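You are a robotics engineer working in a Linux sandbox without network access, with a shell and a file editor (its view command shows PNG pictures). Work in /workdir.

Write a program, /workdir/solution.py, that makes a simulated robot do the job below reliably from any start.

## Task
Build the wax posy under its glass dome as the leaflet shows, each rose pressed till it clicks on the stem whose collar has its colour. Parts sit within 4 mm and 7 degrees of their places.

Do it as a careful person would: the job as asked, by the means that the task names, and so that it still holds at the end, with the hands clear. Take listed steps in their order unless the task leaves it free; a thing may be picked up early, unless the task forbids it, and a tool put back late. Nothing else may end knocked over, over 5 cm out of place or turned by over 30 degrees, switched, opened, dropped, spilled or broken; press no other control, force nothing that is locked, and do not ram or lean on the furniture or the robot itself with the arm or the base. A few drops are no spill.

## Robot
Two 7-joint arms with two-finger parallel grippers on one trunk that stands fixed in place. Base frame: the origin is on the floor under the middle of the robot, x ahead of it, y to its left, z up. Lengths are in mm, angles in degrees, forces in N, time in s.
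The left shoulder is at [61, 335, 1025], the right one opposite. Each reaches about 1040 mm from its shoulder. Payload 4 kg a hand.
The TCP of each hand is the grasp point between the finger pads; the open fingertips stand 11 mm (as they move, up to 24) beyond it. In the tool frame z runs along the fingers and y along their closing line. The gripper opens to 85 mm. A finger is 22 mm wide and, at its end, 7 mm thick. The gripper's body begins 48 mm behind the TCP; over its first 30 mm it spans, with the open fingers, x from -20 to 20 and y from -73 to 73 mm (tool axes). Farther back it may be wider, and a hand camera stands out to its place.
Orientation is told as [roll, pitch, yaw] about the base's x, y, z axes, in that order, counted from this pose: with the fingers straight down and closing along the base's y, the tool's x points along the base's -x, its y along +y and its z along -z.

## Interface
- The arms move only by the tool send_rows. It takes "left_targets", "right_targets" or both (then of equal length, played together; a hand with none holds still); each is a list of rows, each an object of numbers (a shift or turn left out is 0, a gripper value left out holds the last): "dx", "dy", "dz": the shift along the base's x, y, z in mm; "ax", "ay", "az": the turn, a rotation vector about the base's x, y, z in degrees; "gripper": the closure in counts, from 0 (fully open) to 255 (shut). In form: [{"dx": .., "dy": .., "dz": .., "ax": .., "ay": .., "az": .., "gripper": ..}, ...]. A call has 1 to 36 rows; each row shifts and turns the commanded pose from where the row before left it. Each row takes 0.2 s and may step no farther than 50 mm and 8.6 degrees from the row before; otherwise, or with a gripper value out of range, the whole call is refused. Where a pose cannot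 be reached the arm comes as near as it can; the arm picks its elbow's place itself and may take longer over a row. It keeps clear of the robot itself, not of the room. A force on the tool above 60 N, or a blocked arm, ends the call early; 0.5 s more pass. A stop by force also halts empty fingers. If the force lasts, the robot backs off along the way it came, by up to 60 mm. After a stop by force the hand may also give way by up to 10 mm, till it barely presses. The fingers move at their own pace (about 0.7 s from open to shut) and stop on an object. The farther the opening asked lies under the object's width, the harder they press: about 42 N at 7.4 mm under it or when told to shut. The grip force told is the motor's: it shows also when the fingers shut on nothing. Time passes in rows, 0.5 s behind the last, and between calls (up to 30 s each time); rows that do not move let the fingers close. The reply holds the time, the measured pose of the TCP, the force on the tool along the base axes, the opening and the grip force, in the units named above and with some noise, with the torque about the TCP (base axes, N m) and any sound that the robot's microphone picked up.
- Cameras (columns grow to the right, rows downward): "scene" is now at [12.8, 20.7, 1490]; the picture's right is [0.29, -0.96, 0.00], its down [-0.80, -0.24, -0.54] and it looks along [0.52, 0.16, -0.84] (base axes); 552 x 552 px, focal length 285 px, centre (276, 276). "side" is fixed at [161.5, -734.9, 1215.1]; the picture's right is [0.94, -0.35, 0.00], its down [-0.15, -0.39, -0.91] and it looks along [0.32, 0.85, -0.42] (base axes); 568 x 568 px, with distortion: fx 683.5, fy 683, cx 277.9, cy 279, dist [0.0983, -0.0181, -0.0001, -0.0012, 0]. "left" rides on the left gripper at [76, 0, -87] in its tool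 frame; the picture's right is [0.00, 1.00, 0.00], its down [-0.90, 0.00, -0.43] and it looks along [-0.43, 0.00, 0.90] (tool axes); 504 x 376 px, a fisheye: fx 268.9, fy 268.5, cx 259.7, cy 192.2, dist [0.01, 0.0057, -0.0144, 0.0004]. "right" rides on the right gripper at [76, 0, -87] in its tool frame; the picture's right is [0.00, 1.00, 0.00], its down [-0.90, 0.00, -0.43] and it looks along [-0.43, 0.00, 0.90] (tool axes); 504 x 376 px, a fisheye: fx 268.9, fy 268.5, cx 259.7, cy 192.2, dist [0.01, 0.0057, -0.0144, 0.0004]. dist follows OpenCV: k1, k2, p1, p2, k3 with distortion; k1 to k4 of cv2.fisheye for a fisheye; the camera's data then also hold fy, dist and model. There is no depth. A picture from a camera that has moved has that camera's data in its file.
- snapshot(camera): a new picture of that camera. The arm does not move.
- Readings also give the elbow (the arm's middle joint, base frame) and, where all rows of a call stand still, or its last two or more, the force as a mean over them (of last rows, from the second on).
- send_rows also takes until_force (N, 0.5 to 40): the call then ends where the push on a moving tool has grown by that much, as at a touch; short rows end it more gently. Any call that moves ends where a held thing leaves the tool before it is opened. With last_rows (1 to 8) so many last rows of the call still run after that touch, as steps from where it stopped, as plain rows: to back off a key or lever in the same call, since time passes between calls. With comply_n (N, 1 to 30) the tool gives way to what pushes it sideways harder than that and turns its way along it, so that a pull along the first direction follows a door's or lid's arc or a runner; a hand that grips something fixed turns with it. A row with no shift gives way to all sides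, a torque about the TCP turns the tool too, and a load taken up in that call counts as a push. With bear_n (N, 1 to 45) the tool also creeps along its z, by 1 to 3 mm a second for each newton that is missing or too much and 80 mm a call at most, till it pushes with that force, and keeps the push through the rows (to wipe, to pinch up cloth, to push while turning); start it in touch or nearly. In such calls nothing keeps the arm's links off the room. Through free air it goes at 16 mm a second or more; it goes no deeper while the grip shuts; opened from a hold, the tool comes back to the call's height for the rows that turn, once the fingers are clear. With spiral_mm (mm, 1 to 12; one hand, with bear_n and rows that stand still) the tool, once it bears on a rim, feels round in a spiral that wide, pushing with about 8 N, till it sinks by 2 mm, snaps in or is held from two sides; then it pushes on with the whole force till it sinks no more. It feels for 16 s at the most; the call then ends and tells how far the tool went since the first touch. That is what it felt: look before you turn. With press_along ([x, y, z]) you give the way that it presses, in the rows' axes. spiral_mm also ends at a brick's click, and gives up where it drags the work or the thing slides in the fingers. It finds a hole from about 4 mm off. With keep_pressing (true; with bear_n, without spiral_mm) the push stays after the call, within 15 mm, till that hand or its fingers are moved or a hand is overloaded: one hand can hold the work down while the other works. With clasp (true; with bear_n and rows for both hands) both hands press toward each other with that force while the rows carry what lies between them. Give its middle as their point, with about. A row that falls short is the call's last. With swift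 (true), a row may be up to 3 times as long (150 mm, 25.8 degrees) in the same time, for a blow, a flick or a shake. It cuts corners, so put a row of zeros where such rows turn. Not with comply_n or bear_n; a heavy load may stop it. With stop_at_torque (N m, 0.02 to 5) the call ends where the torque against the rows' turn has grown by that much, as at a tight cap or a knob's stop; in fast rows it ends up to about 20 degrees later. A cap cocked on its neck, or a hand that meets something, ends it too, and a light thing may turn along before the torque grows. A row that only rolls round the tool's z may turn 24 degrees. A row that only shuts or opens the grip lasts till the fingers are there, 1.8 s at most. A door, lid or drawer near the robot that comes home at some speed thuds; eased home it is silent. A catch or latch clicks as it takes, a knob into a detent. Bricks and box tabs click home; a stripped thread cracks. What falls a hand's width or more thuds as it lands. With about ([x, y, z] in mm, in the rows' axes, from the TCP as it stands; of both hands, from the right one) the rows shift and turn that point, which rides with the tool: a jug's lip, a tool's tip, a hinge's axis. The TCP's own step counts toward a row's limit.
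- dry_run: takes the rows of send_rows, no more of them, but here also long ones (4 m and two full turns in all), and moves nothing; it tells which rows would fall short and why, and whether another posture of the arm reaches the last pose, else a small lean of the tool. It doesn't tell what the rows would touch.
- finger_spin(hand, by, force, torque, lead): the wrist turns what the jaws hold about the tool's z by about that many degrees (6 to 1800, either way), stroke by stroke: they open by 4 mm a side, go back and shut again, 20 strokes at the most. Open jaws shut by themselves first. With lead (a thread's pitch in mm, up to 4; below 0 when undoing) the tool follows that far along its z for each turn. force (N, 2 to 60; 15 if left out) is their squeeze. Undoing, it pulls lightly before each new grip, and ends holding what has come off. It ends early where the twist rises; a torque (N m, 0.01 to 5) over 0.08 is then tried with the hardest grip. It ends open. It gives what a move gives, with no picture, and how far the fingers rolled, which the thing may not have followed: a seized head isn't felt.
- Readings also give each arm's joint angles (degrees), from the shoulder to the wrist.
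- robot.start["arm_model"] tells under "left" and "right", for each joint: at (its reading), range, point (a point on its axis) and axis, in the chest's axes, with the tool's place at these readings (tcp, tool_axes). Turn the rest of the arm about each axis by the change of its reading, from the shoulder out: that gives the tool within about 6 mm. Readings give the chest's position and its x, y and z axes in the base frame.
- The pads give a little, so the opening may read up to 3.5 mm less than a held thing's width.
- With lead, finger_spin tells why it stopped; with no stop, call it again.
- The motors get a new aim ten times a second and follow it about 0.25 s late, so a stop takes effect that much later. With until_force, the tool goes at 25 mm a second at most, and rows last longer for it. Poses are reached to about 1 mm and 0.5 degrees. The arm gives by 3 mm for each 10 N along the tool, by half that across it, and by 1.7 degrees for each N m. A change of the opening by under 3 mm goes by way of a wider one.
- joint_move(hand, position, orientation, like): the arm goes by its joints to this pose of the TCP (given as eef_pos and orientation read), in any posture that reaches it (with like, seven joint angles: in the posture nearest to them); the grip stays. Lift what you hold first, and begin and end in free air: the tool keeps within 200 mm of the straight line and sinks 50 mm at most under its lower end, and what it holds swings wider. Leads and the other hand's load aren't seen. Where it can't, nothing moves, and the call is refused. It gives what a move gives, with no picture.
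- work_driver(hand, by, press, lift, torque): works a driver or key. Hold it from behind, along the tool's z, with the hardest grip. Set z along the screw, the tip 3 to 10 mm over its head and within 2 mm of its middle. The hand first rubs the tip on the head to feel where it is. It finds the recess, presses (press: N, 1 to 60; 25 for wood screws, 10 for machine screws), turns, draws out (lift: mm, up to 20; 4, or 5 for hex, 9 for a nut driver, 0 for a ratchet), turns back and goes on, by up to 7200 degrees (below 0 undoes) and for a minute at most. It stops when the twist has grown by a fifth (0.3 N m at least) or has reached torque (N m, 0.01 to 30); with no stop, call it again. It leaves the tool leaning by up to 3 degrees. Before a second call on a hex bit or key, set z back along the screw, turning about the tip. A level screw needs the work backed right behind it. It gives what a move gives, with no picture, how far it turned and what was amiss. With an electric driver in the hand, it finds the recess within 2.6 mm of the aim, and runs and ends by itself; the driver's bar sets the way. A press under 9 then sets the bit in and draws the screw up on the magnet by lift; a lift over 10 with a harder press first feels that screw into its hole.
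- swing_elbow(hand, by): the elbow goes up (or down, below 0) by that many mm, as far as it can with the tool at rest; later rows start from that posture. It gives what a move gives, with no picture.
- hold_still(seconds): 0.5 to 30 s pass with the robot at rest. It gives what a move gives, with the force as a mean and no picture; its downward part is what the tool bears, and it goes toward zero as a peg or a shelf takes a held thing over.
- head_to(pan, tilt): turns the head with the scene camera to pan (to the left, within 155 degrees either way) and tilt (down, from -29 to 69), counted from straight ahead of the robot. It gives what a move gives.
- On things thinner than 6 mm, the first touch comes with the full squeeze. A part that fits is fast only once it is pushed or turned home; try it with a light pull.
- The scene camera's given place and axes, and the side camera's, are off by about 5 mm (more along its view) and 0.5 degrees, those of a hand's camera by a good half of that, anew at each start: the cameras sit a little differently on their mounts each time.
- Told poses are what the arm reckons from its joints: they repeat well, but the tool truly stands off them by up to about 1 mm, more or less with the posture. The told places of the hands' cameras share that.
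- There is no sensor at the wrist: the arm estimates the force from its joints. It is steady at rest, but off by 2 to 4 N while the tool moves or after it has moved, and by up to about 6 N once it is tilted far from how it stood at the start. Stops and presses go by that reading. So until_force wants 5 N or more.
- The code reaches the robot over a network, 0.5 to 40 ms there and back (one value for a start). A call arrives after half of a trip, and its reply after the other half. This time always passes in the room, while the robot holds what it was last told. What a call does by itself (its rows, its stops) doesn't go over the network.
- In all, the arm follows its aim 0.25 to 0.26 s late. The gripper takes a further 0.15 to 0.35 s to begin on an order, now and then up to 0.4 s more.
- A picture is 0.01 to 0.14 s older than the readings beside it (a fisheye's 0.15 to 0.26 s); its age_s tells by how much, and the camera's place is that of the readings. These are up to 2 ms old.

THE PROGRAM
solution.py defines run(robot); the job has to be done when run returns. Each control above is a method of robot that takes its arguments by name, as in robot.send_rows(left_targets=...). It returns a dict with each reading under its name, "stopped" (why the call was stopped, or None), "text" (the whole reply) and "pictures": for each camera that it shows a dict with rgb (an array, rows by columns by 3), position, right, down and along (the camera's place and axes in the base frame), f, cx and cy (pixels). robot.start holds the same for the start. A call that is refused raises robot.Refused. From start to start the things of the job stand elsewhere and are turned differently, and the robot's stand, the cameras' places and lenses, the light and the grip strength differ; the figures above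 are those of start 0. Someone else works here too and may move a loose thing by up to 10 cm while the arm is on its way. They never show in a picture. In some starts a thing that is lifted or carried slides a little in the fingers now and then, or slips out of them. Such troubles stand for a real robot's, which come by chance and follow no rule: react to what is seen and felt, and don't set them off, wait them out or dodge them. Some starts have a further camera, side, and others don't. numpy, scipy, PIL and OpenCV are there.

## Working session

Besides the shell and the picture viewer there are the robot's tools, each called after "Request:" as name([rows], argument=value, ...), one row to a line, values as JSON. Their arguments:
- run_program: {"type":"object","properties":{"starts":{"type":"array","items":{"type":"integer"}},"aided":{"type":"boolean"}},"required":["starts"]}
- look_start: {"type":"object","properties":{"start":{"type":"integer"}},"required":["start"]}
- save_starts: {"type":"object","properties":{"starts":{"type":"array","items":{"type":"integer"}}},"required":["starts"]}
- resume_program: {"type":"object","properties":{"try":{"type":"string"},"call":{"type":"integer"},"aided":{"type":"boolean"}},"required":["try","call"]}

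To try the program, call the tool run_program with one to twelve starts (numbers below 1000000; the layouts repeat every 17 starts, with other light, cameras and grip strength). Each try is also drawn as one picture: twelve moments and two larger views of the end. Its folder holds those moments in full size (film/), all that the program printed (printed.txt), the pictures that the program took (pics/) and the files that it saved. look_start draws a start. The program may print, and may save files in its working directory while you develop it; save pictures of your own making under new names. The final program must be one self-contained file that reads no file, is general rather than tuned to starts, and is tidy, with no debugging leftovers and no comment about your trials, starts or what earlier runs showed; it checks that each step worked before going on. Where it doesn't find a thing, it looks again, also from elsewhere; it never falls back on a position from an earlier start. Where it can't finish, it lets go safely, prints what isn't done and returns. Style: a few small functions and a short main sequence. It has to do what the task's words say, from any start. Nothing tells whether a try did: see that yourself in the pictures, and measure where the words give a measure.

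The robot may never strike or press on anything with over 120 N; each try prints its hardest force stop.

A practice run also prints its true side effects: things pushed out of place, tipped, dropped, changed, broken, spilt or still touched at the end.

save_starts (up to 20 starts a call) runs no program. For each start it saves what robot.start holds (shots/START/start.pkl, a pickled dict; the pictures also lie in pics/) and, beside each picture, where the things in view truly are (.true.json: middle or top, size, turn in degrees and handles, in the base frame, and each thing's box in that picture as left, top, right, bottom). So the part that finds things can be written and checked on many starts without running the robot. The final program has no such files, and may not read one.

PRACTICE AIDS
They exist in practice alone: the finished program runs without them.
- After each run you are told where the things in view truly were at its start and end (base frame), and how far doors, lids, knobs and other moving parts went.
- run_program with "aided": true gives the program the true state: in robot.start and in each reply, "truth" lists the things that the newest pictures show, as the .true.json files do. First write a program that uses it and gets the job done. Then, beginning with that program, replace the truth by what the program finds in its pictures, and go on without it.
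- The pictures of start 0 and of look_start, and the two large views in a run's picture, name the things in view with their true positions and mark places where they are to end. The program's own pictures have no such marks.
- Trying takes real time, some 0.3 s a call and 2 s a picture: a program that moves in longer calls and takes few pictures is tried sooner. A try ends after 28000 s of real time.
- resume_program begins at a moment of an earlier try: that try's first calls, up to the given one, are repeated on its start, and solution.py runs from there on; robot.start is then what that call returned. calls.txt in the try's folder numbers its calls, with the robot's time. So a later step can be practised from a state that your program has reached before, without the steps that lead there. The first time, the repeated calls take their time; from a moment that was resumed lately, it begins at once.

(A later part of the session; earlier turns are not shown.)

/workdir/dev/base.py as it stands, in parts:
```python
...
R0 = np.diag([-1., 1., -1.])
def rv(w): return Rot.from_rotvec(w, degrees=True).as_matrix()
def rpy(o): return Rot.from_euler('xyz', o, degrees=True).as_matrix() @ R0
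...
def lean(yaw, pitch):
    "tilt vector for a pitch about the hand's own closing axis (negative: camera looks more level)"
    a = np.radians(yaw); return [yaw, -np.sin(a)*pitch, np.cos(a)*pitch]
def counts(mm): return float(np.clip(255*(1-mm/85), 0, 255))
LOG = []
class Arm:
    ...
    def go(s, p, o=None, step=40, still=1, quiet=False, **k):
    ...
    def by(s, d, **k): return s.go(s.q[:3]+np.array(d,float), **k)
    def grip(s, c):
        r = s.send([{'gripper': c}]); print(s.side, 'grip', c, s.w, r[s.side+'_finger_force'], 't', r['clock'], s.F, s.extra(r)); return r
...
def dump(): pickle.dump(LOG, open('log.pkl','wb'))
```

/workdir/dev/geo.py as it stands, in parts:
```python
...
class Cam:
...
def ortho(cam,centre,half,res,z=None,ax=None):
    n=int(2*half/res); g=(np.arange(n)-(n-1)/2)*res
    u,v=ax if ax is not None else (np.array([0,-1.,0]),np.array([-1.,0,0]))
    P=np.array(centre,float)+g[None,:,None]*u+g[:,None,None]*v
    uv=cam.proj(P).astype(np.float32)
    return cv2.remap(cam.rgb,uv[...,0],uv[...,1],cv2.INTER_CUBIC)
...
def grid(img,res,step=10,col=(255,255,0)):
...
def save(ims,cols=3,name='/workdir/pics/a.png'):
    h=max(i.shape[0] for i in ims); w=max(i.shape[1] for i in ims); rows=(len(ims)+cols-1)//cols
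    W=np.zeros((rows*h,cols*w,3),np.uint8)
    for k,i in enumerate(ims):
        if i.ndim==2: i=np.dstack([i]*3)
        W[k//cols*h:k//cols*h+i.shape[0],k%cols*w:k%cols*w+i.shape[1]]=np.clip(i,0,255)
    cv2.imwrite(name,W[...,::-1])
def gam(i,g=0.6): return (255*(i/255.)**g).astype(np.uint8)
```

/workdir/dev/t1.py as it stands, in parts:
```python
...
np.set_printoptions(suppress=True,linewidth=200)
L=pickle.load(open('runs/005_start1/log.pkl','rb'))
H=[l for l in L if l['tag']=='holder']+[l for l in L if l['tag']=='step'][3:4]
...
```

Request:
run_program(starts=[1], aided=true)

```text
start 1: the program ran to its end; ended at 137 s after 90 calls; force stops 0; side effects: po stem short is still touched; picture: runs/006_start1/film.png
truly, at the start (base frame, mm): green stem holder middle [309.0, 73.0, 756.0], turned 164.0 degrees; short stem middle [460.0, -67.0, 771.0], turned -91.0 degrees; medium stem middle [459.0, -147.0, 777.0], turned -91.0 degrees; long stem middle [460.0, -107.0, 784.0], turned -91.0 degrees; tall stem middle [458.0, -187.0, 798.0], turned -91.0 degrees; wax leaf middle [414.0, -246.0, 743.0], turned 17.0 degrees; wax leaf middle [417.0, 215.0, 743.0], turned 20.0 degrees; wax leaf middle [528.0, -27.0, 743.0], turned -8.0 degrees; glass dome middle [431.0, 387.0, 831.0], turned -145.0 degrees; yellow wax rose middle [632.0, -255.0, 757.0], turned -63.0 degrees; red wax rose middle [317.0, -23.0, 757.0], turned 163.0 degrees; pink wax rose middle [330.0, -249.0, 757.0], turned -52.0 degrees; white wax rose middle [490.0, 259.0, 757.0], turned -36.0 degrees; stem rest middle [459.0, -127.0, 752.0], turned -91.0 degrees; rose rest middle [350.0, -140.0, 749.0], turned -90.0 degrees; leaflet middle [632.0, 9.0, 888.0],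 turned -87.0 degrees
truly, at the end (base frame, mm): green stem holder middle [449.0, 50.0, 774.0], turned 150.0 degrees; short stem middle [331.0, -139.0, 1064.0], turned -91.0 degrees; medium stem middle [459.0, -146.0, 777.0], turned -91.0 degrees; long stem middle [459.0, -106.0, 784.0], turned -91.0 degrees; tall stem middle [458.0, -186.0, 798.0], turned -91.0 degrees; wax leaf middle [414.0, -246.0, 743.0], turned 17.0 degrees; wax leaf middle [418.0, 213.0, 743.0], turned 21.0 degrees; wax leaf middle [528.0, -27.0, 743.0], turned -8.0 degrees; glass dome middle [431.0, 387.0, 831.0], turned -145.0 degrees; yellow wax rose middle [632.0, -255.0, 757.0], turned -63.0 degrees; red wax rose middle [318.0, -23.0, 757.0], turned 164.0 degrees; pink wax rose middle [330.0, -249.0, 757.0], turned -52.0 degrees; white wax rose middle [490.0, 259.0, 757.0], turned -36.0 degrees; rose rest middle [350.0, -140.0, 749.0], turned -90.0 degrees; stem rest middle [459.0, -126.0, 752.0], turned -91.0 degrees; leaf rest middle [525.0, -135.0, 751.0], turned -90.0 degrees
-0.6] [-0.  -0.2 -0.1] None t 56.1 F [-0.3  0.7 -1.9] j [ 80  36  41  62 -22  89 -45] {}
left go [ 330. -140. 1050.  135.   -0.   -0.] err [ 0.4  0.  -0.8] [ 0.1 -0.2  0. ] None t 58.5 F [-0.3 -0.2 -0.2] j [ 76  34  31  62 -17  88  -4] {}
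left go [ 330. -140. 1050.   90.   -0.    0.] err [-0.3 -0.5 -0.9] [-0.2 -0.1  0. ] None t 60.8 F [ 0.7  0.1 -0.5] j [ 71  33  22  62 -12  87  38] {}
left go [ 330. -140. 1050.   45.   -0.    0.] err [-0.2 -0.4 -0.9] [-0.3 -0.1  0. ] None t 63.2 F [-0.7 -0.6 -1.5] j [66 33 12 61 -7 86 80] {}
left go [ 330. -140. 1055.   90.   45.   -0.] err [ 0.2 21.2 11.3] [-23.6  -0.   -0.4] None t 67.4 F [-0.7  1.7 -1. ] j [ 69  48  18  34  -1 117  35] {'left hand out of reach, approached as far as the arm can': 'row 4 (row 4: joint 6 at its end (1 is at the shoulder); short by 8.0 mm and 7.0 degrees)'}
left grip 147.0 36.3 0.1 t 77.2 [-0.1  0.2 -1. ] {}
left grip 98.99999999999999 52.4 0.1 t 85.4 [-0.6  0.6 -1.2] {}
left go [317. -23. 782.  90.  -0.   0.] err [-0.6  0.3 -0.3] [ 0.2  0.2 -0.2] None t 86.9 F [-0.2  0.5 -1.8] j [ 56  39   3 108  -4  34  40] {}
left grip 156.0 38.4 11.8 t 88.2 [ 0.   0.9 -2. ] {}
left go [ 330. -140. 1062.  180.   -0.   -0.] err [ 0.4 -0.2  0.5] [ 0.1  0.1 -0.2] None t 94.8 F [ 0.2  0.9 -0.9] j [ 70  33  22  59 -12  90 -52] {}
left go [ 330. -140. 1062.   90.   -0.    0.] err [ 0.3 -0.1 -0.1] [ 0.2 -0.1  0.2] None t 98.4 F [-0.4  0.4 -0.9] j [61 33  2 58 -1 89 30] {}
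left go [ 330. -140. 1055.   90.  -50.    0.] err [ 0.2  0.  -0.3] [ 0.3  0.1 -0.1] None t 103.2 F [-2.5 -0.4 -0.5] j [ 21  16 -24 110 -59  33  93] {}
left grip 98.99999999999999 52.1 0.0 t 109.9 [-0.3 -0.2 -1.3] {}
left grip 195.0 20.1 0.1 t 117.2 [-0.6  0.4 -1.6] {}
left go [460. -67. 802.  90.  -0.   0.] err [ 0.1  0.1 -0.2] [0.2 0.  0.1] None t 119.0 F [ 0.5  0.1 -0.8] j [46 48  1 79 -1 52 46] {}
left grip 255 9.6 30.6 t 120.1 [ 0.6 -0.1 -0.5] {}
left go [460. -67. 952.  90.  -0.   0.] err [0.7 0.  0.5] [ 0.2 -0.1  0.1] None t 121.7 F [ 1.   1.  -1.8] j [46 39  2 68 -1 73 46] {}
right go [ 330. -150.  950.  -90.   90.    0.] err [-1.4  0.4 -0.5] [-0.3  0.2  0. ] None t 126.7 F [ 1.9 -1.5  0.7] j [-60  71 -46 132 -49  47 162] {}
left go [ 330. -140. 1065.  180.   -0.   -0.] err [ 0.7  0.8 -0.5] [0.1 0.1 0.2] None t 132.3 F [-0.7  0.1 -0.9] j [ 69  33  18  58 -10  90 -54] {}
left go [ 330. -140. 1065.   90.   -0.    0.] err [ 0.8  0.  -0.1] [ 0.3 -0.   0. ] None t 135.8 F [-0.5  0.3 -0.9] j [58 33 -3 57  2 90 29] {}
wall 120.03000235557556
```

```bash
cd /workdir; head -22 runs/006_start1/printed.txt | cut -c1-200; cat > dev/show.py <<'EOF'
import sys; sys.path.insert(0,'/workdir/dev')
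from geo import *
L=pickle.load(open(sys.argv[1]+'/log.pkl','rb'))
tags=sys.argv[2].split(',')
sc=float(sys.argv[4]) if len(sys.argv)>4 else 1
ims=[]
for i,l in enumerate(L):
    if l['tag'] in tags or str(i) in tags or tags==['all']:
        im=np.ascontiguousarray(l['pic']['rgb'][::-1,::-1]); im=cv2.resize(im,None,fx=sc,fy=sc,interpolation=cv2.INTER_CUBIC)
        cv2.putText(im,f"{i} {l['tag']}",(5,15),0,0.5,(255,255,0)); ims.append(im)
save(ims,int(sys.argv[3]) if len(sys.argv)>3 else 4)
EOF
python3 dev/show.py runs/006_start1 holder,holder_own,place,placed,leaf,leaf_own,rose_pre,rose,rose_own,stem_pre,stem,stem_own 4 0.95
```

```text
right go [ 330. -150.  950.  -90.   90.    0.] err [-1.1 -0.1 -0.5] [0.  0.  0.1] None t 6.7 F [ 0.  -0.8  0.9] j [-57  68 -43 132 -51  51 166] {}
left grip 177.0 26.0 0.0 t 10.9 [-1.2  1.1  0. ] {}
left go [309.  73. 783.  74.  -0.   0.] err [ 0.7  0.4 -0.3] [-0.1  0.   0.2] None t 12.5 F [-0.7  0.4 -0.5] j [ 39  33  -9 122  12  25  49] {}
left grip 255 16.1 31.1 t 13.8 [-0.9  0.6 -0.4] {}
left go [ 330. -110. 1075.   90.   -0.    0.] err [0.  0.7 0.2] [ 0.   0.2 -0.2] None t 19.0 F [-1.   0.8 -1.3] j [ 50  30 -14  63   7  89  27] {}
left go [450.  50. 815.  60.  -0.   0.] err [-0.2  0.9 -0.1] [ 0.1 -0.   0.2] None t 24.0 F [ 0.3  0.9 -1.9] j [ 26  40 -14  97  13  44  73] {}
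left go [450.  50. 790.  60.  -0.   0.] err [ 0.   0.7 11.2] [ 0.2 -0.1  0.2] stopped in row 5 (left hand): the force on the tool changed by as much as was asked; the commanded pose now lies on the ro
left grip 177.0 26.0 0.1 t 26.7 [ 0.  -0.3 -1. ] {}
left go [450.   50.7 841.2  60.2   0.2  -0.1] err [ 0.2 -0.5 -0.3] [-0.1  0.  -0. ] None t 28.1 F [0.8 0.3 0.4] j [ 26  38 -15  96  13  48  73] {}
left grip 147.0 36.0 0.0 t 31.4 [-0.5  0.1 -1.7] {}
left go [412.2 228.2 764.5 290.    0.    0. ] err [ 0.2 -0.3 -0.2] [ 0.3  0.1 -0.1] None t 47.6 F [0.5 0.2 0.1] j [ 49  44  48 123 -56  39 -72] {}
left grip 255 22.9 31.0 t 48.9 [0.3 0.2 0. ] {}
left go [ 330. -140. 1050.  180.   -0.   -0.] err [ 0.2  0.4 -0.6] [-0.  -0.2 -0.1] None t 56.1 F [-0.3  0.7 -1.9] j [ 80  36  41  62 -22  89 -45] {}
left go [ 330. -140. 1050.  135.   -0.   -0.] err [ 0.4  0.  -0.8] [ 0.1 -0.2  0. ] None t 58.5 F [-0.3 -0.2 -0.2] j [ 76  34  31  62 -17  88  -4] {}
left go [ 330. -140. 1050.   90.   -0.    0.] err [-0.3 -0.5 -0.9] [-0.2 -0.1  0. ] None t 60.8 F [ 0.7  0.1 -0.5] j [ 71  33  22  62 -12  87  38] {}
left go [ 330. -140. 1050.   45.   -0.    0.] err [-0.2 -0.4 -0.9] [-0.3 -0.1  0. ] None t 63.2 F [-0.7 -0.6 -1.5] j [66 33 12 61 -7 86 80] {}
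left go [ 330. -140. 1055.   90.   45.   -0.] err [ 0.2 21.2 11.3] [-23.6  -0.   -0.4] None t 67.4 F [-0.7  1.7 -1. ] j [ 69  48  18  34  -1 117  35] {'left hand out of reach, approached as far as the
left grip 147.0 36.3 0.1 t 77.2 [-0.1  0.2 -1. ] {}
left grip 98.99999999999999 52.4 0.1 t 85.4 [-0.6  0.6 -1.2] {}
left go [317. -23. 782.  90.  -0.   0.] err [-0.6  0.3 -0.3] [ 0.2  0.2 -0.2] None t 86.9 F [-0.2  0.5 -1.8] j [ 56  39   3 108  -4  34  40] {}
left grip 156.0 38.4 11.8 t 88.2 [ 0.   0.9 -2. ] {}
left go [ 330. -140. 1062.  180.   -0.   -0.] err [ 0.4 -0.2  0.5] [ 0.1  0.1 -0.2] None t 94.8 F [ 0.2  0.9 -0.9] j [ 70  33  22  59 -12  90 -52] {}
```

View /workdir/pics/a.png

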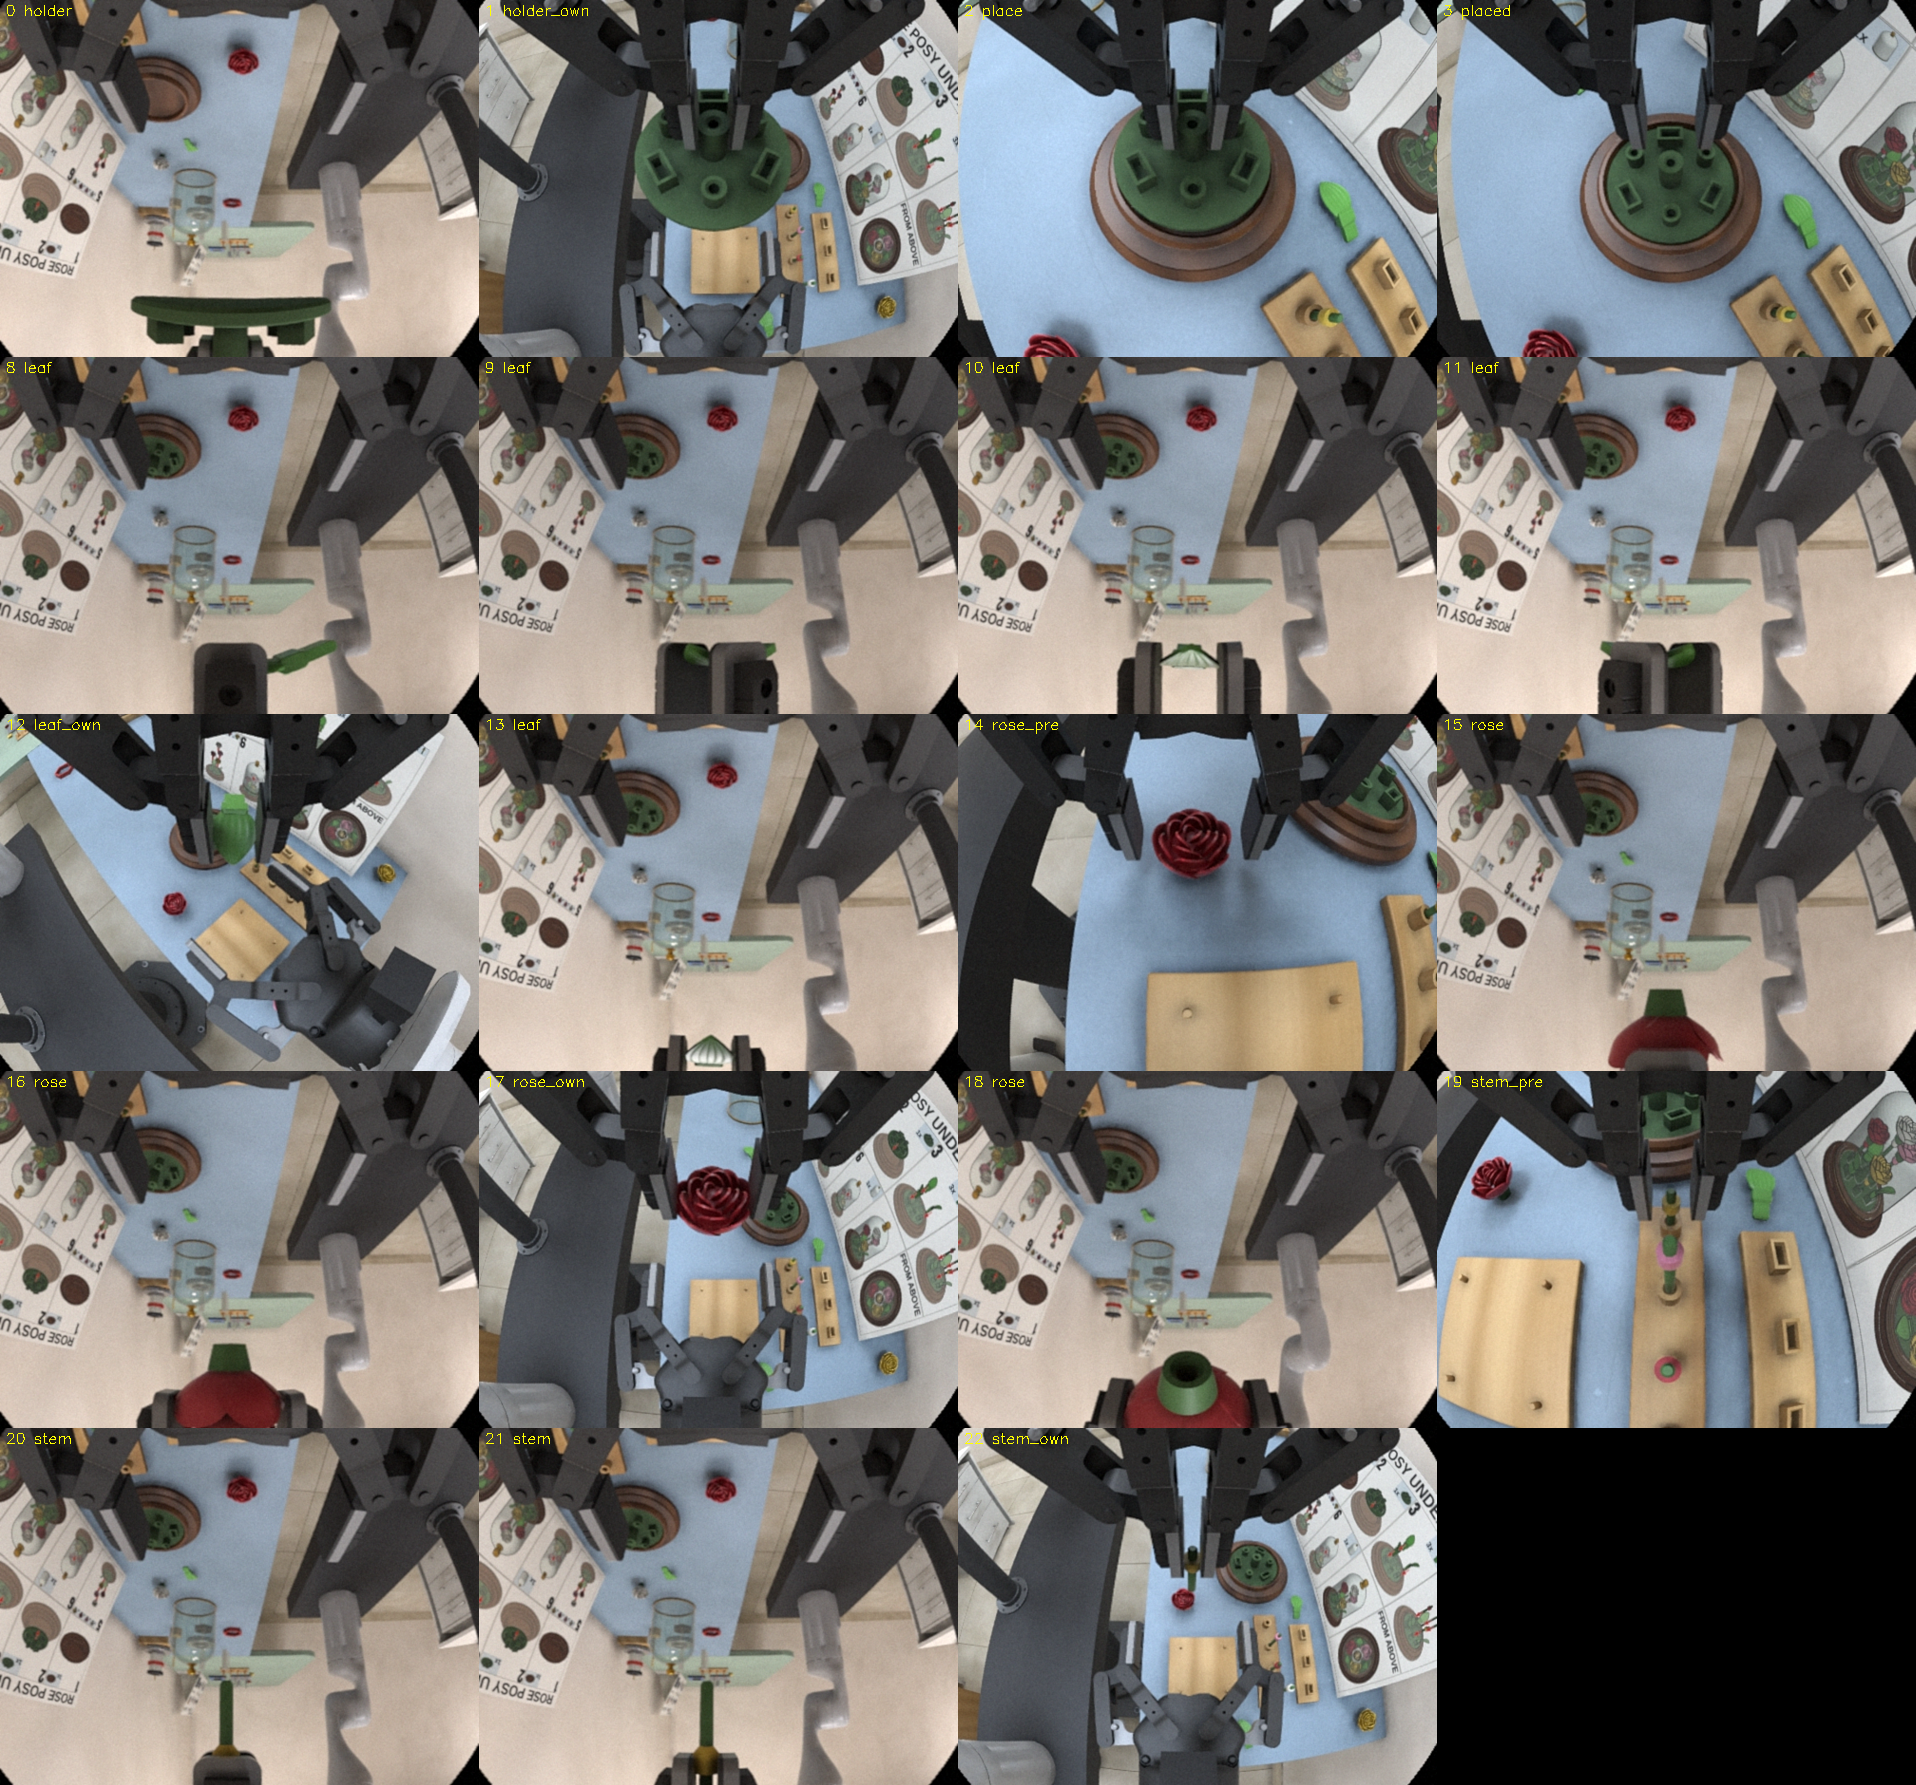

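```bash
cd /workdir; cat > dev/t1.py <<'EOF'
import sys; sys.path.insert(0,'dev')
from geo import *
from base import rpy
np.set_printoptions(suppress=True,linewidth=200)
L=pickle.load(open('runs/006_start1/log.pkl','rb'))
x=np.array([0.69,-0.27,1.37,0.15,0.1,-0.08])
ims=[]
for i,dx,dz in ((8,-10,-20),(15,0,-25),(16,0,-25),(20,0,-30),(21,0,-30)):
    l=L[i]; p=np.array(l['read']['left_eef_pos'])
    ims.append(grid(gam(ortho(Cam(l['pic'],x),p+[dx,0,dz],30,0.1,ax=(np.array([1.,0,0]),np.array([0,0,-1.])))),0.1,5))
    print(i,p,[ (t['name'],t['centre'],t['yaw'],t['tilt']) for t in l['truth'] if t['centre'][2]>1000])
l=L[18]; p=np.array(l['read']['left_eef_pos']); R=rpy(l['read']['left_orientation'])
ims.append(grid(gam(ortho(Cam(l['pic'],x),p+R@[0,0,42],15,0.05,ax=(R[:,1],R[:,0])),0.4),0.05,2))
save(ims,3)
T=[l for l in L if l['tag']=='leaf_table']
h=np.array([np.cos(np.radians(110)),np.sin(np.radians(110)),0]); s=np.array([h[1],-h[0],0])
save([grid(ortho(Cam(l['pic']),[417,215,745],30,0.1,ax=(s,-h)),0.1,5) for l in T],4,'pics/b.png')
EOF
python3 dev/t1.py
```

```text
8 [ 330.2 -139.6 1049.4] [('wax leaf', [316.0, -139.0, 1028.0], -91.0, 73)]
15 [ 330.4 -140.2 1062.5] [('red wax rose', [331.0, -140.0, 1038.0], -107.0, 0)]
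16 [ 330.3 -140.1 1061.9] [('red wax rose', [331.0, -140.0, 1037.0], 164.0, 0)]
20 [ 330.7 -139.2 1064.5] [('short stem', [332.0, -139.0, 1033.0], -1.0, 0)]
21 [ 330.8 -140.  1064.9] [('short stem', [331.0, -140.0, 1034.0], -91.0, 0)]
```

View /workdir/pics/a.png

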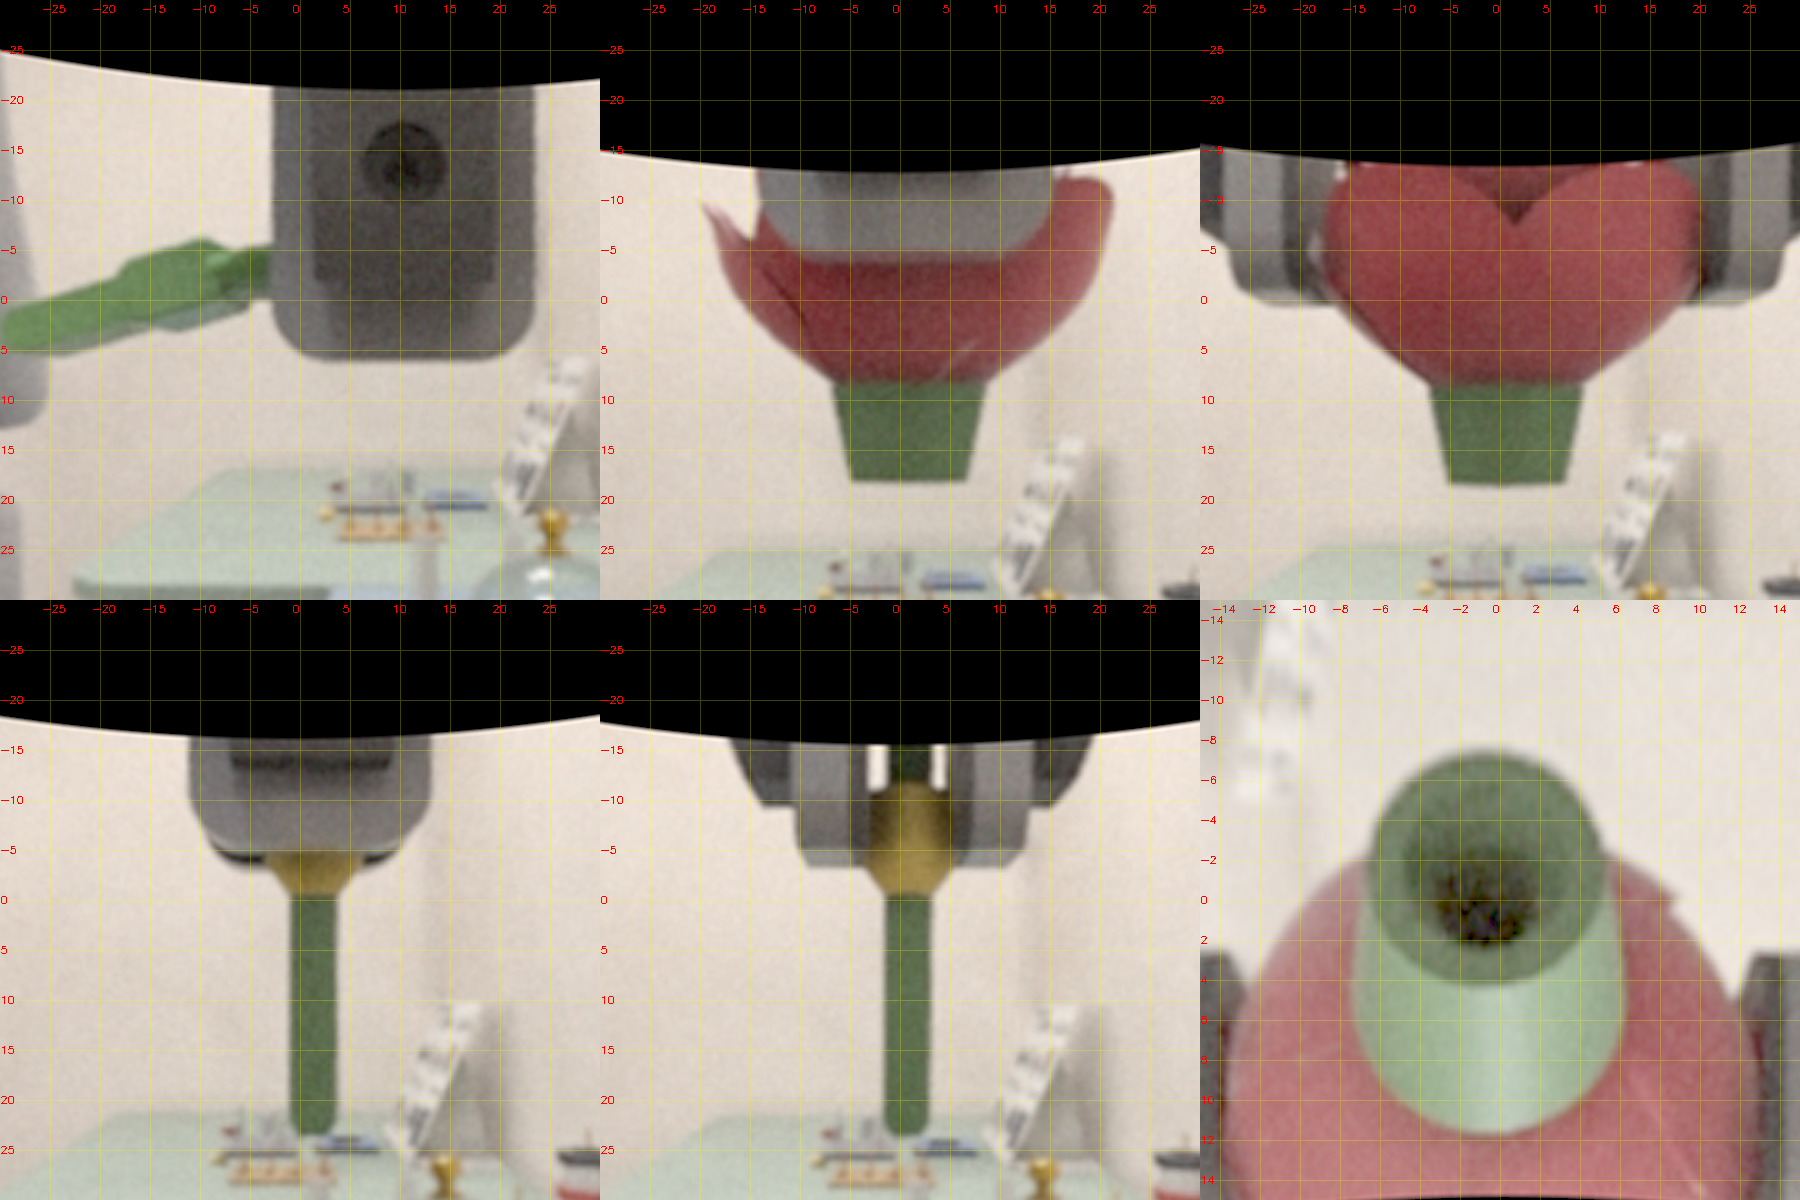

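View /workdir/pics/b.png

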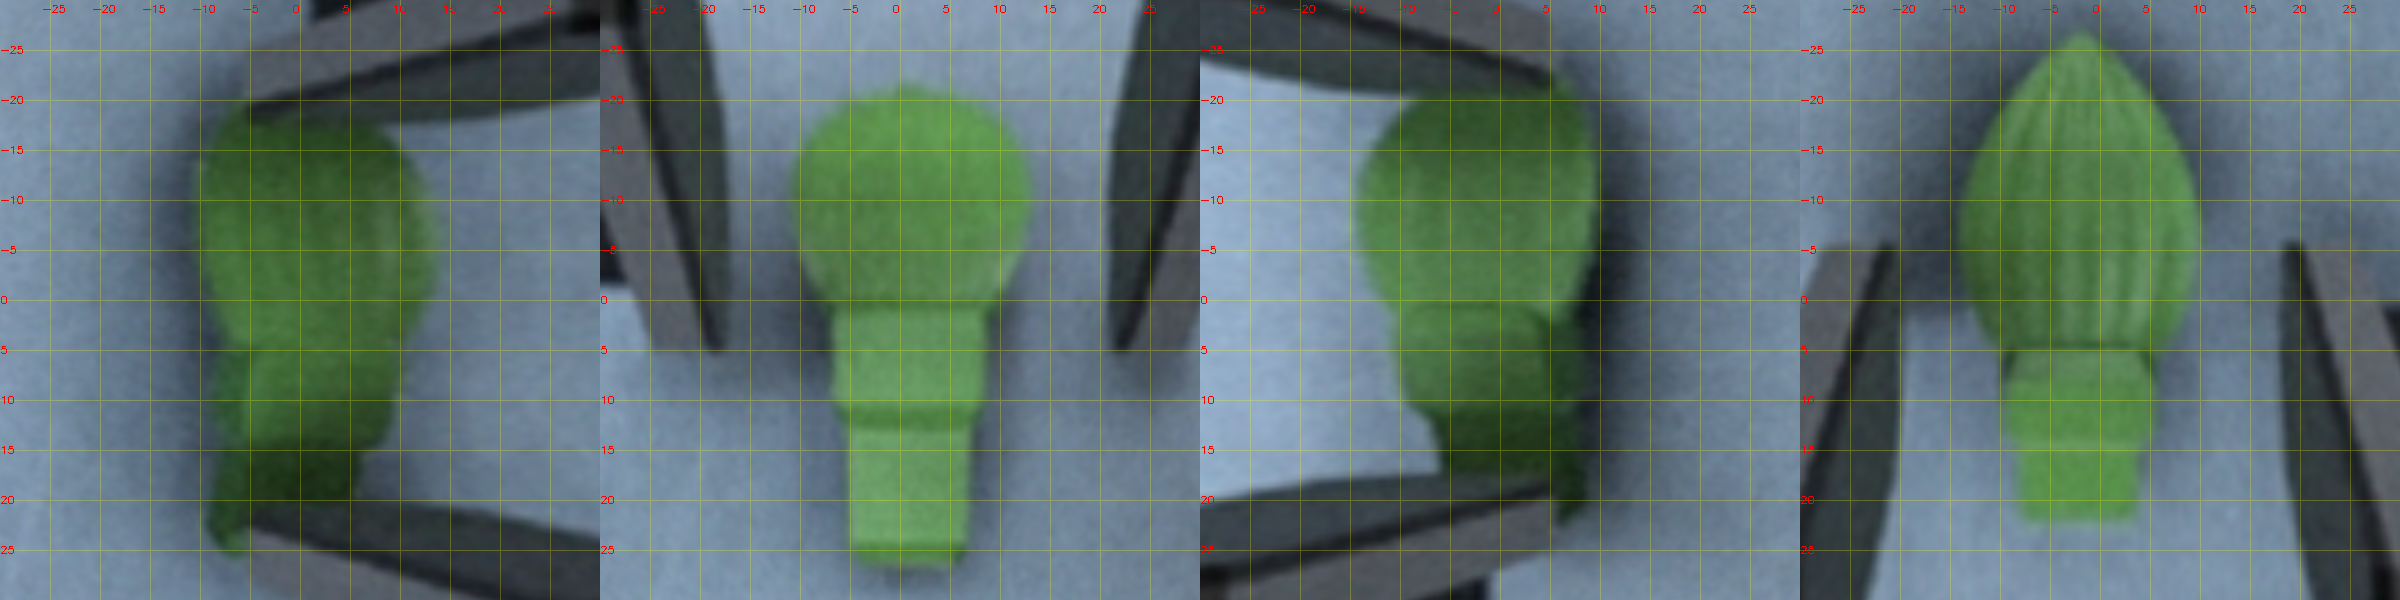

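```bash
cd /workdir; cat >> dev/base.py <<'EOF'
def T(R=np.eye(3), p=(0,0,0)):
    M=np.eye(4); M[:3,:3]=R; M[:3,3]=p; return M
def toq(side, M):
    R=M[:3,:3]; z=-R[:,2]; ax=np.cross([0,0,1.],z); n=np.linalg.norm(ax)
    t=ax/n*np.degrees(np.arctan2(n,z[2])) if n>1e-9 else np.zeros(3)
    Y=rv(t).T@R@R0; yaw=np.degrees(np.arctan2(Y[1,0],Y[0,0]))
    s=1 if side=='left' else -1
    W=M[:3,3]+310*z; az=np.degrees(np.arctan2(W[1]-s*335,W[0]-60))
    yaw=az+s*((s*(yaw-az))%360)
    return np.r_[M[:3,3],yaw,t[:2]]
def leaf_grasp(beta, cam=1, c=(0,5.5,19)):
    b=np.array([0,-np.sin(np.radians(beta)),np.cos(np.radians(beta))]); u=np.array([0,-b[2],b[1]])
    x=cam*u; z=-b
    return T(np.c_[x,np.cross(z,x),z], np.array(c)+11*u+24*b)
def leaf_pose(centre,yaw,tilt):
    R=rv([0,0,yaw])@rv([-tilt,0,0]); return T(R,np.array(centre,float)-R@[0,6,24])
def tr(r,*names): print('   truth',[(t['name'],t['centre'],t['yaw'],t['tilt']) for t in (r.get('truth') or []) if any(n in t['name'] for n in names)])
EOF
cat dev/base.py > solution.py; cat >> solution.py <<'EOF'
def run(robot):
    t0=time.time()
    L, R = Arm(robot,'left'), Arm(robot,'right')
    def goM(A,M,d=(0,0,0),**k):
        q=toq(A.side,M); return A.go(q[:3]+np.array(d,float),q[3:],**k)
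    def look(A,tag,*names,cam=None):
        A.look(tag,cam); tr(LOG[-1],*names)
    R.go([330,-420,1000],lean(-90,0),quiet=True)
    L.go([309,73,900],lean(74,0),quiet=True); L.grip(counts(26)); L.go([309,73,783],quiet=True); L.grip(255); L.by([0,0,60],quiet=True)
    L.go([450,50,843],lean(60,0),quiet=True); L.go([450,50,812],quiet=True)
    L.go([450,50,790],until_force=20,step=5); L.grip(counts(24)); L.by([0,0,60],still=3,quiet=True); look(L,'placed','holder')
    # leaf into the slot at 300 degrees
    G=leaf_grasp(33); P=leaf_pose([417,215,743.2],20,73)@G
    L.go([417,215,1000],toq('left',P)[3:],quiet=True); goM(L,P,(0,0,200),quiet=True)
    goM(L,P,-40*P[:3,2],still=3); look(L,'leafpre','leaf'); goM(L,P,still=2); L.grip(255); look(L,'leafheld','leaf')
    L.by([0,0,80],still=3); look(L,'leafheld','leaf')
    a=300; S=T(rv([0,0,a-90]),[450+32*np.cos(np.radians(a)),50+32*np.sin(np.radians(a)),762])@G
    goM(L,S,(0,0,80),quiet=True); goM(L,S,(0,0,14),still=3); look(L,'leafover','leaf','holder')
    r=goM(L,S,(0,0,-4),until_force=8,step=3); print(r['text'][:300]); look(L,'leafin','leaf')
    L.grip(counts(24)); goM(L,S,-70*S[:3,2],still=3); look(L,'leafdone','leaf','holder')
    L.go([400,300,1000],lean(90,0),quiet=True)
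    # stems
    seats={'short':240,'medium':120,'long':0,'tall':None}
    for n,p,ln in (('short',(460,-67),42),('medium',(459,-147),55),('long',(460,-107),68),('tall',(458,-187),97)):
        R.go([*p,920],lean(-90,0),quiet=True); R.grip(counts(20)); R.go([*p,750+ln-17+24],still=2,quiet=True); R.grip(255); R.go([*p,930],quiet=True)
        a=seats[n]; c=np.array([450,50.])+(0 if a is None else 29*np.array([np.cos(np.radians(a)),np.sin(np.radians(a))]))
        yaw=-90 if a is None else {240:-30,120:-150,0:-90}[a]
        z=762+ln+7
        R.go([*c,z+80],lean(yaw,0),quiet=True); R.go([*c,z+(32 if a is None else 16)],still=3,quiet=True); look(R,'stemover',n)
        r=R.go([*c,z-4],until_force=10,step=3); print(r['text'][:300])
        R.grip(counts(18)); R.by([0,0,70],still=3,quiet=True); look(R,'stemdone',n,'holder')
    dump(); print('wall',time.time()-t0)
EOF
```

```text
(no output)
```

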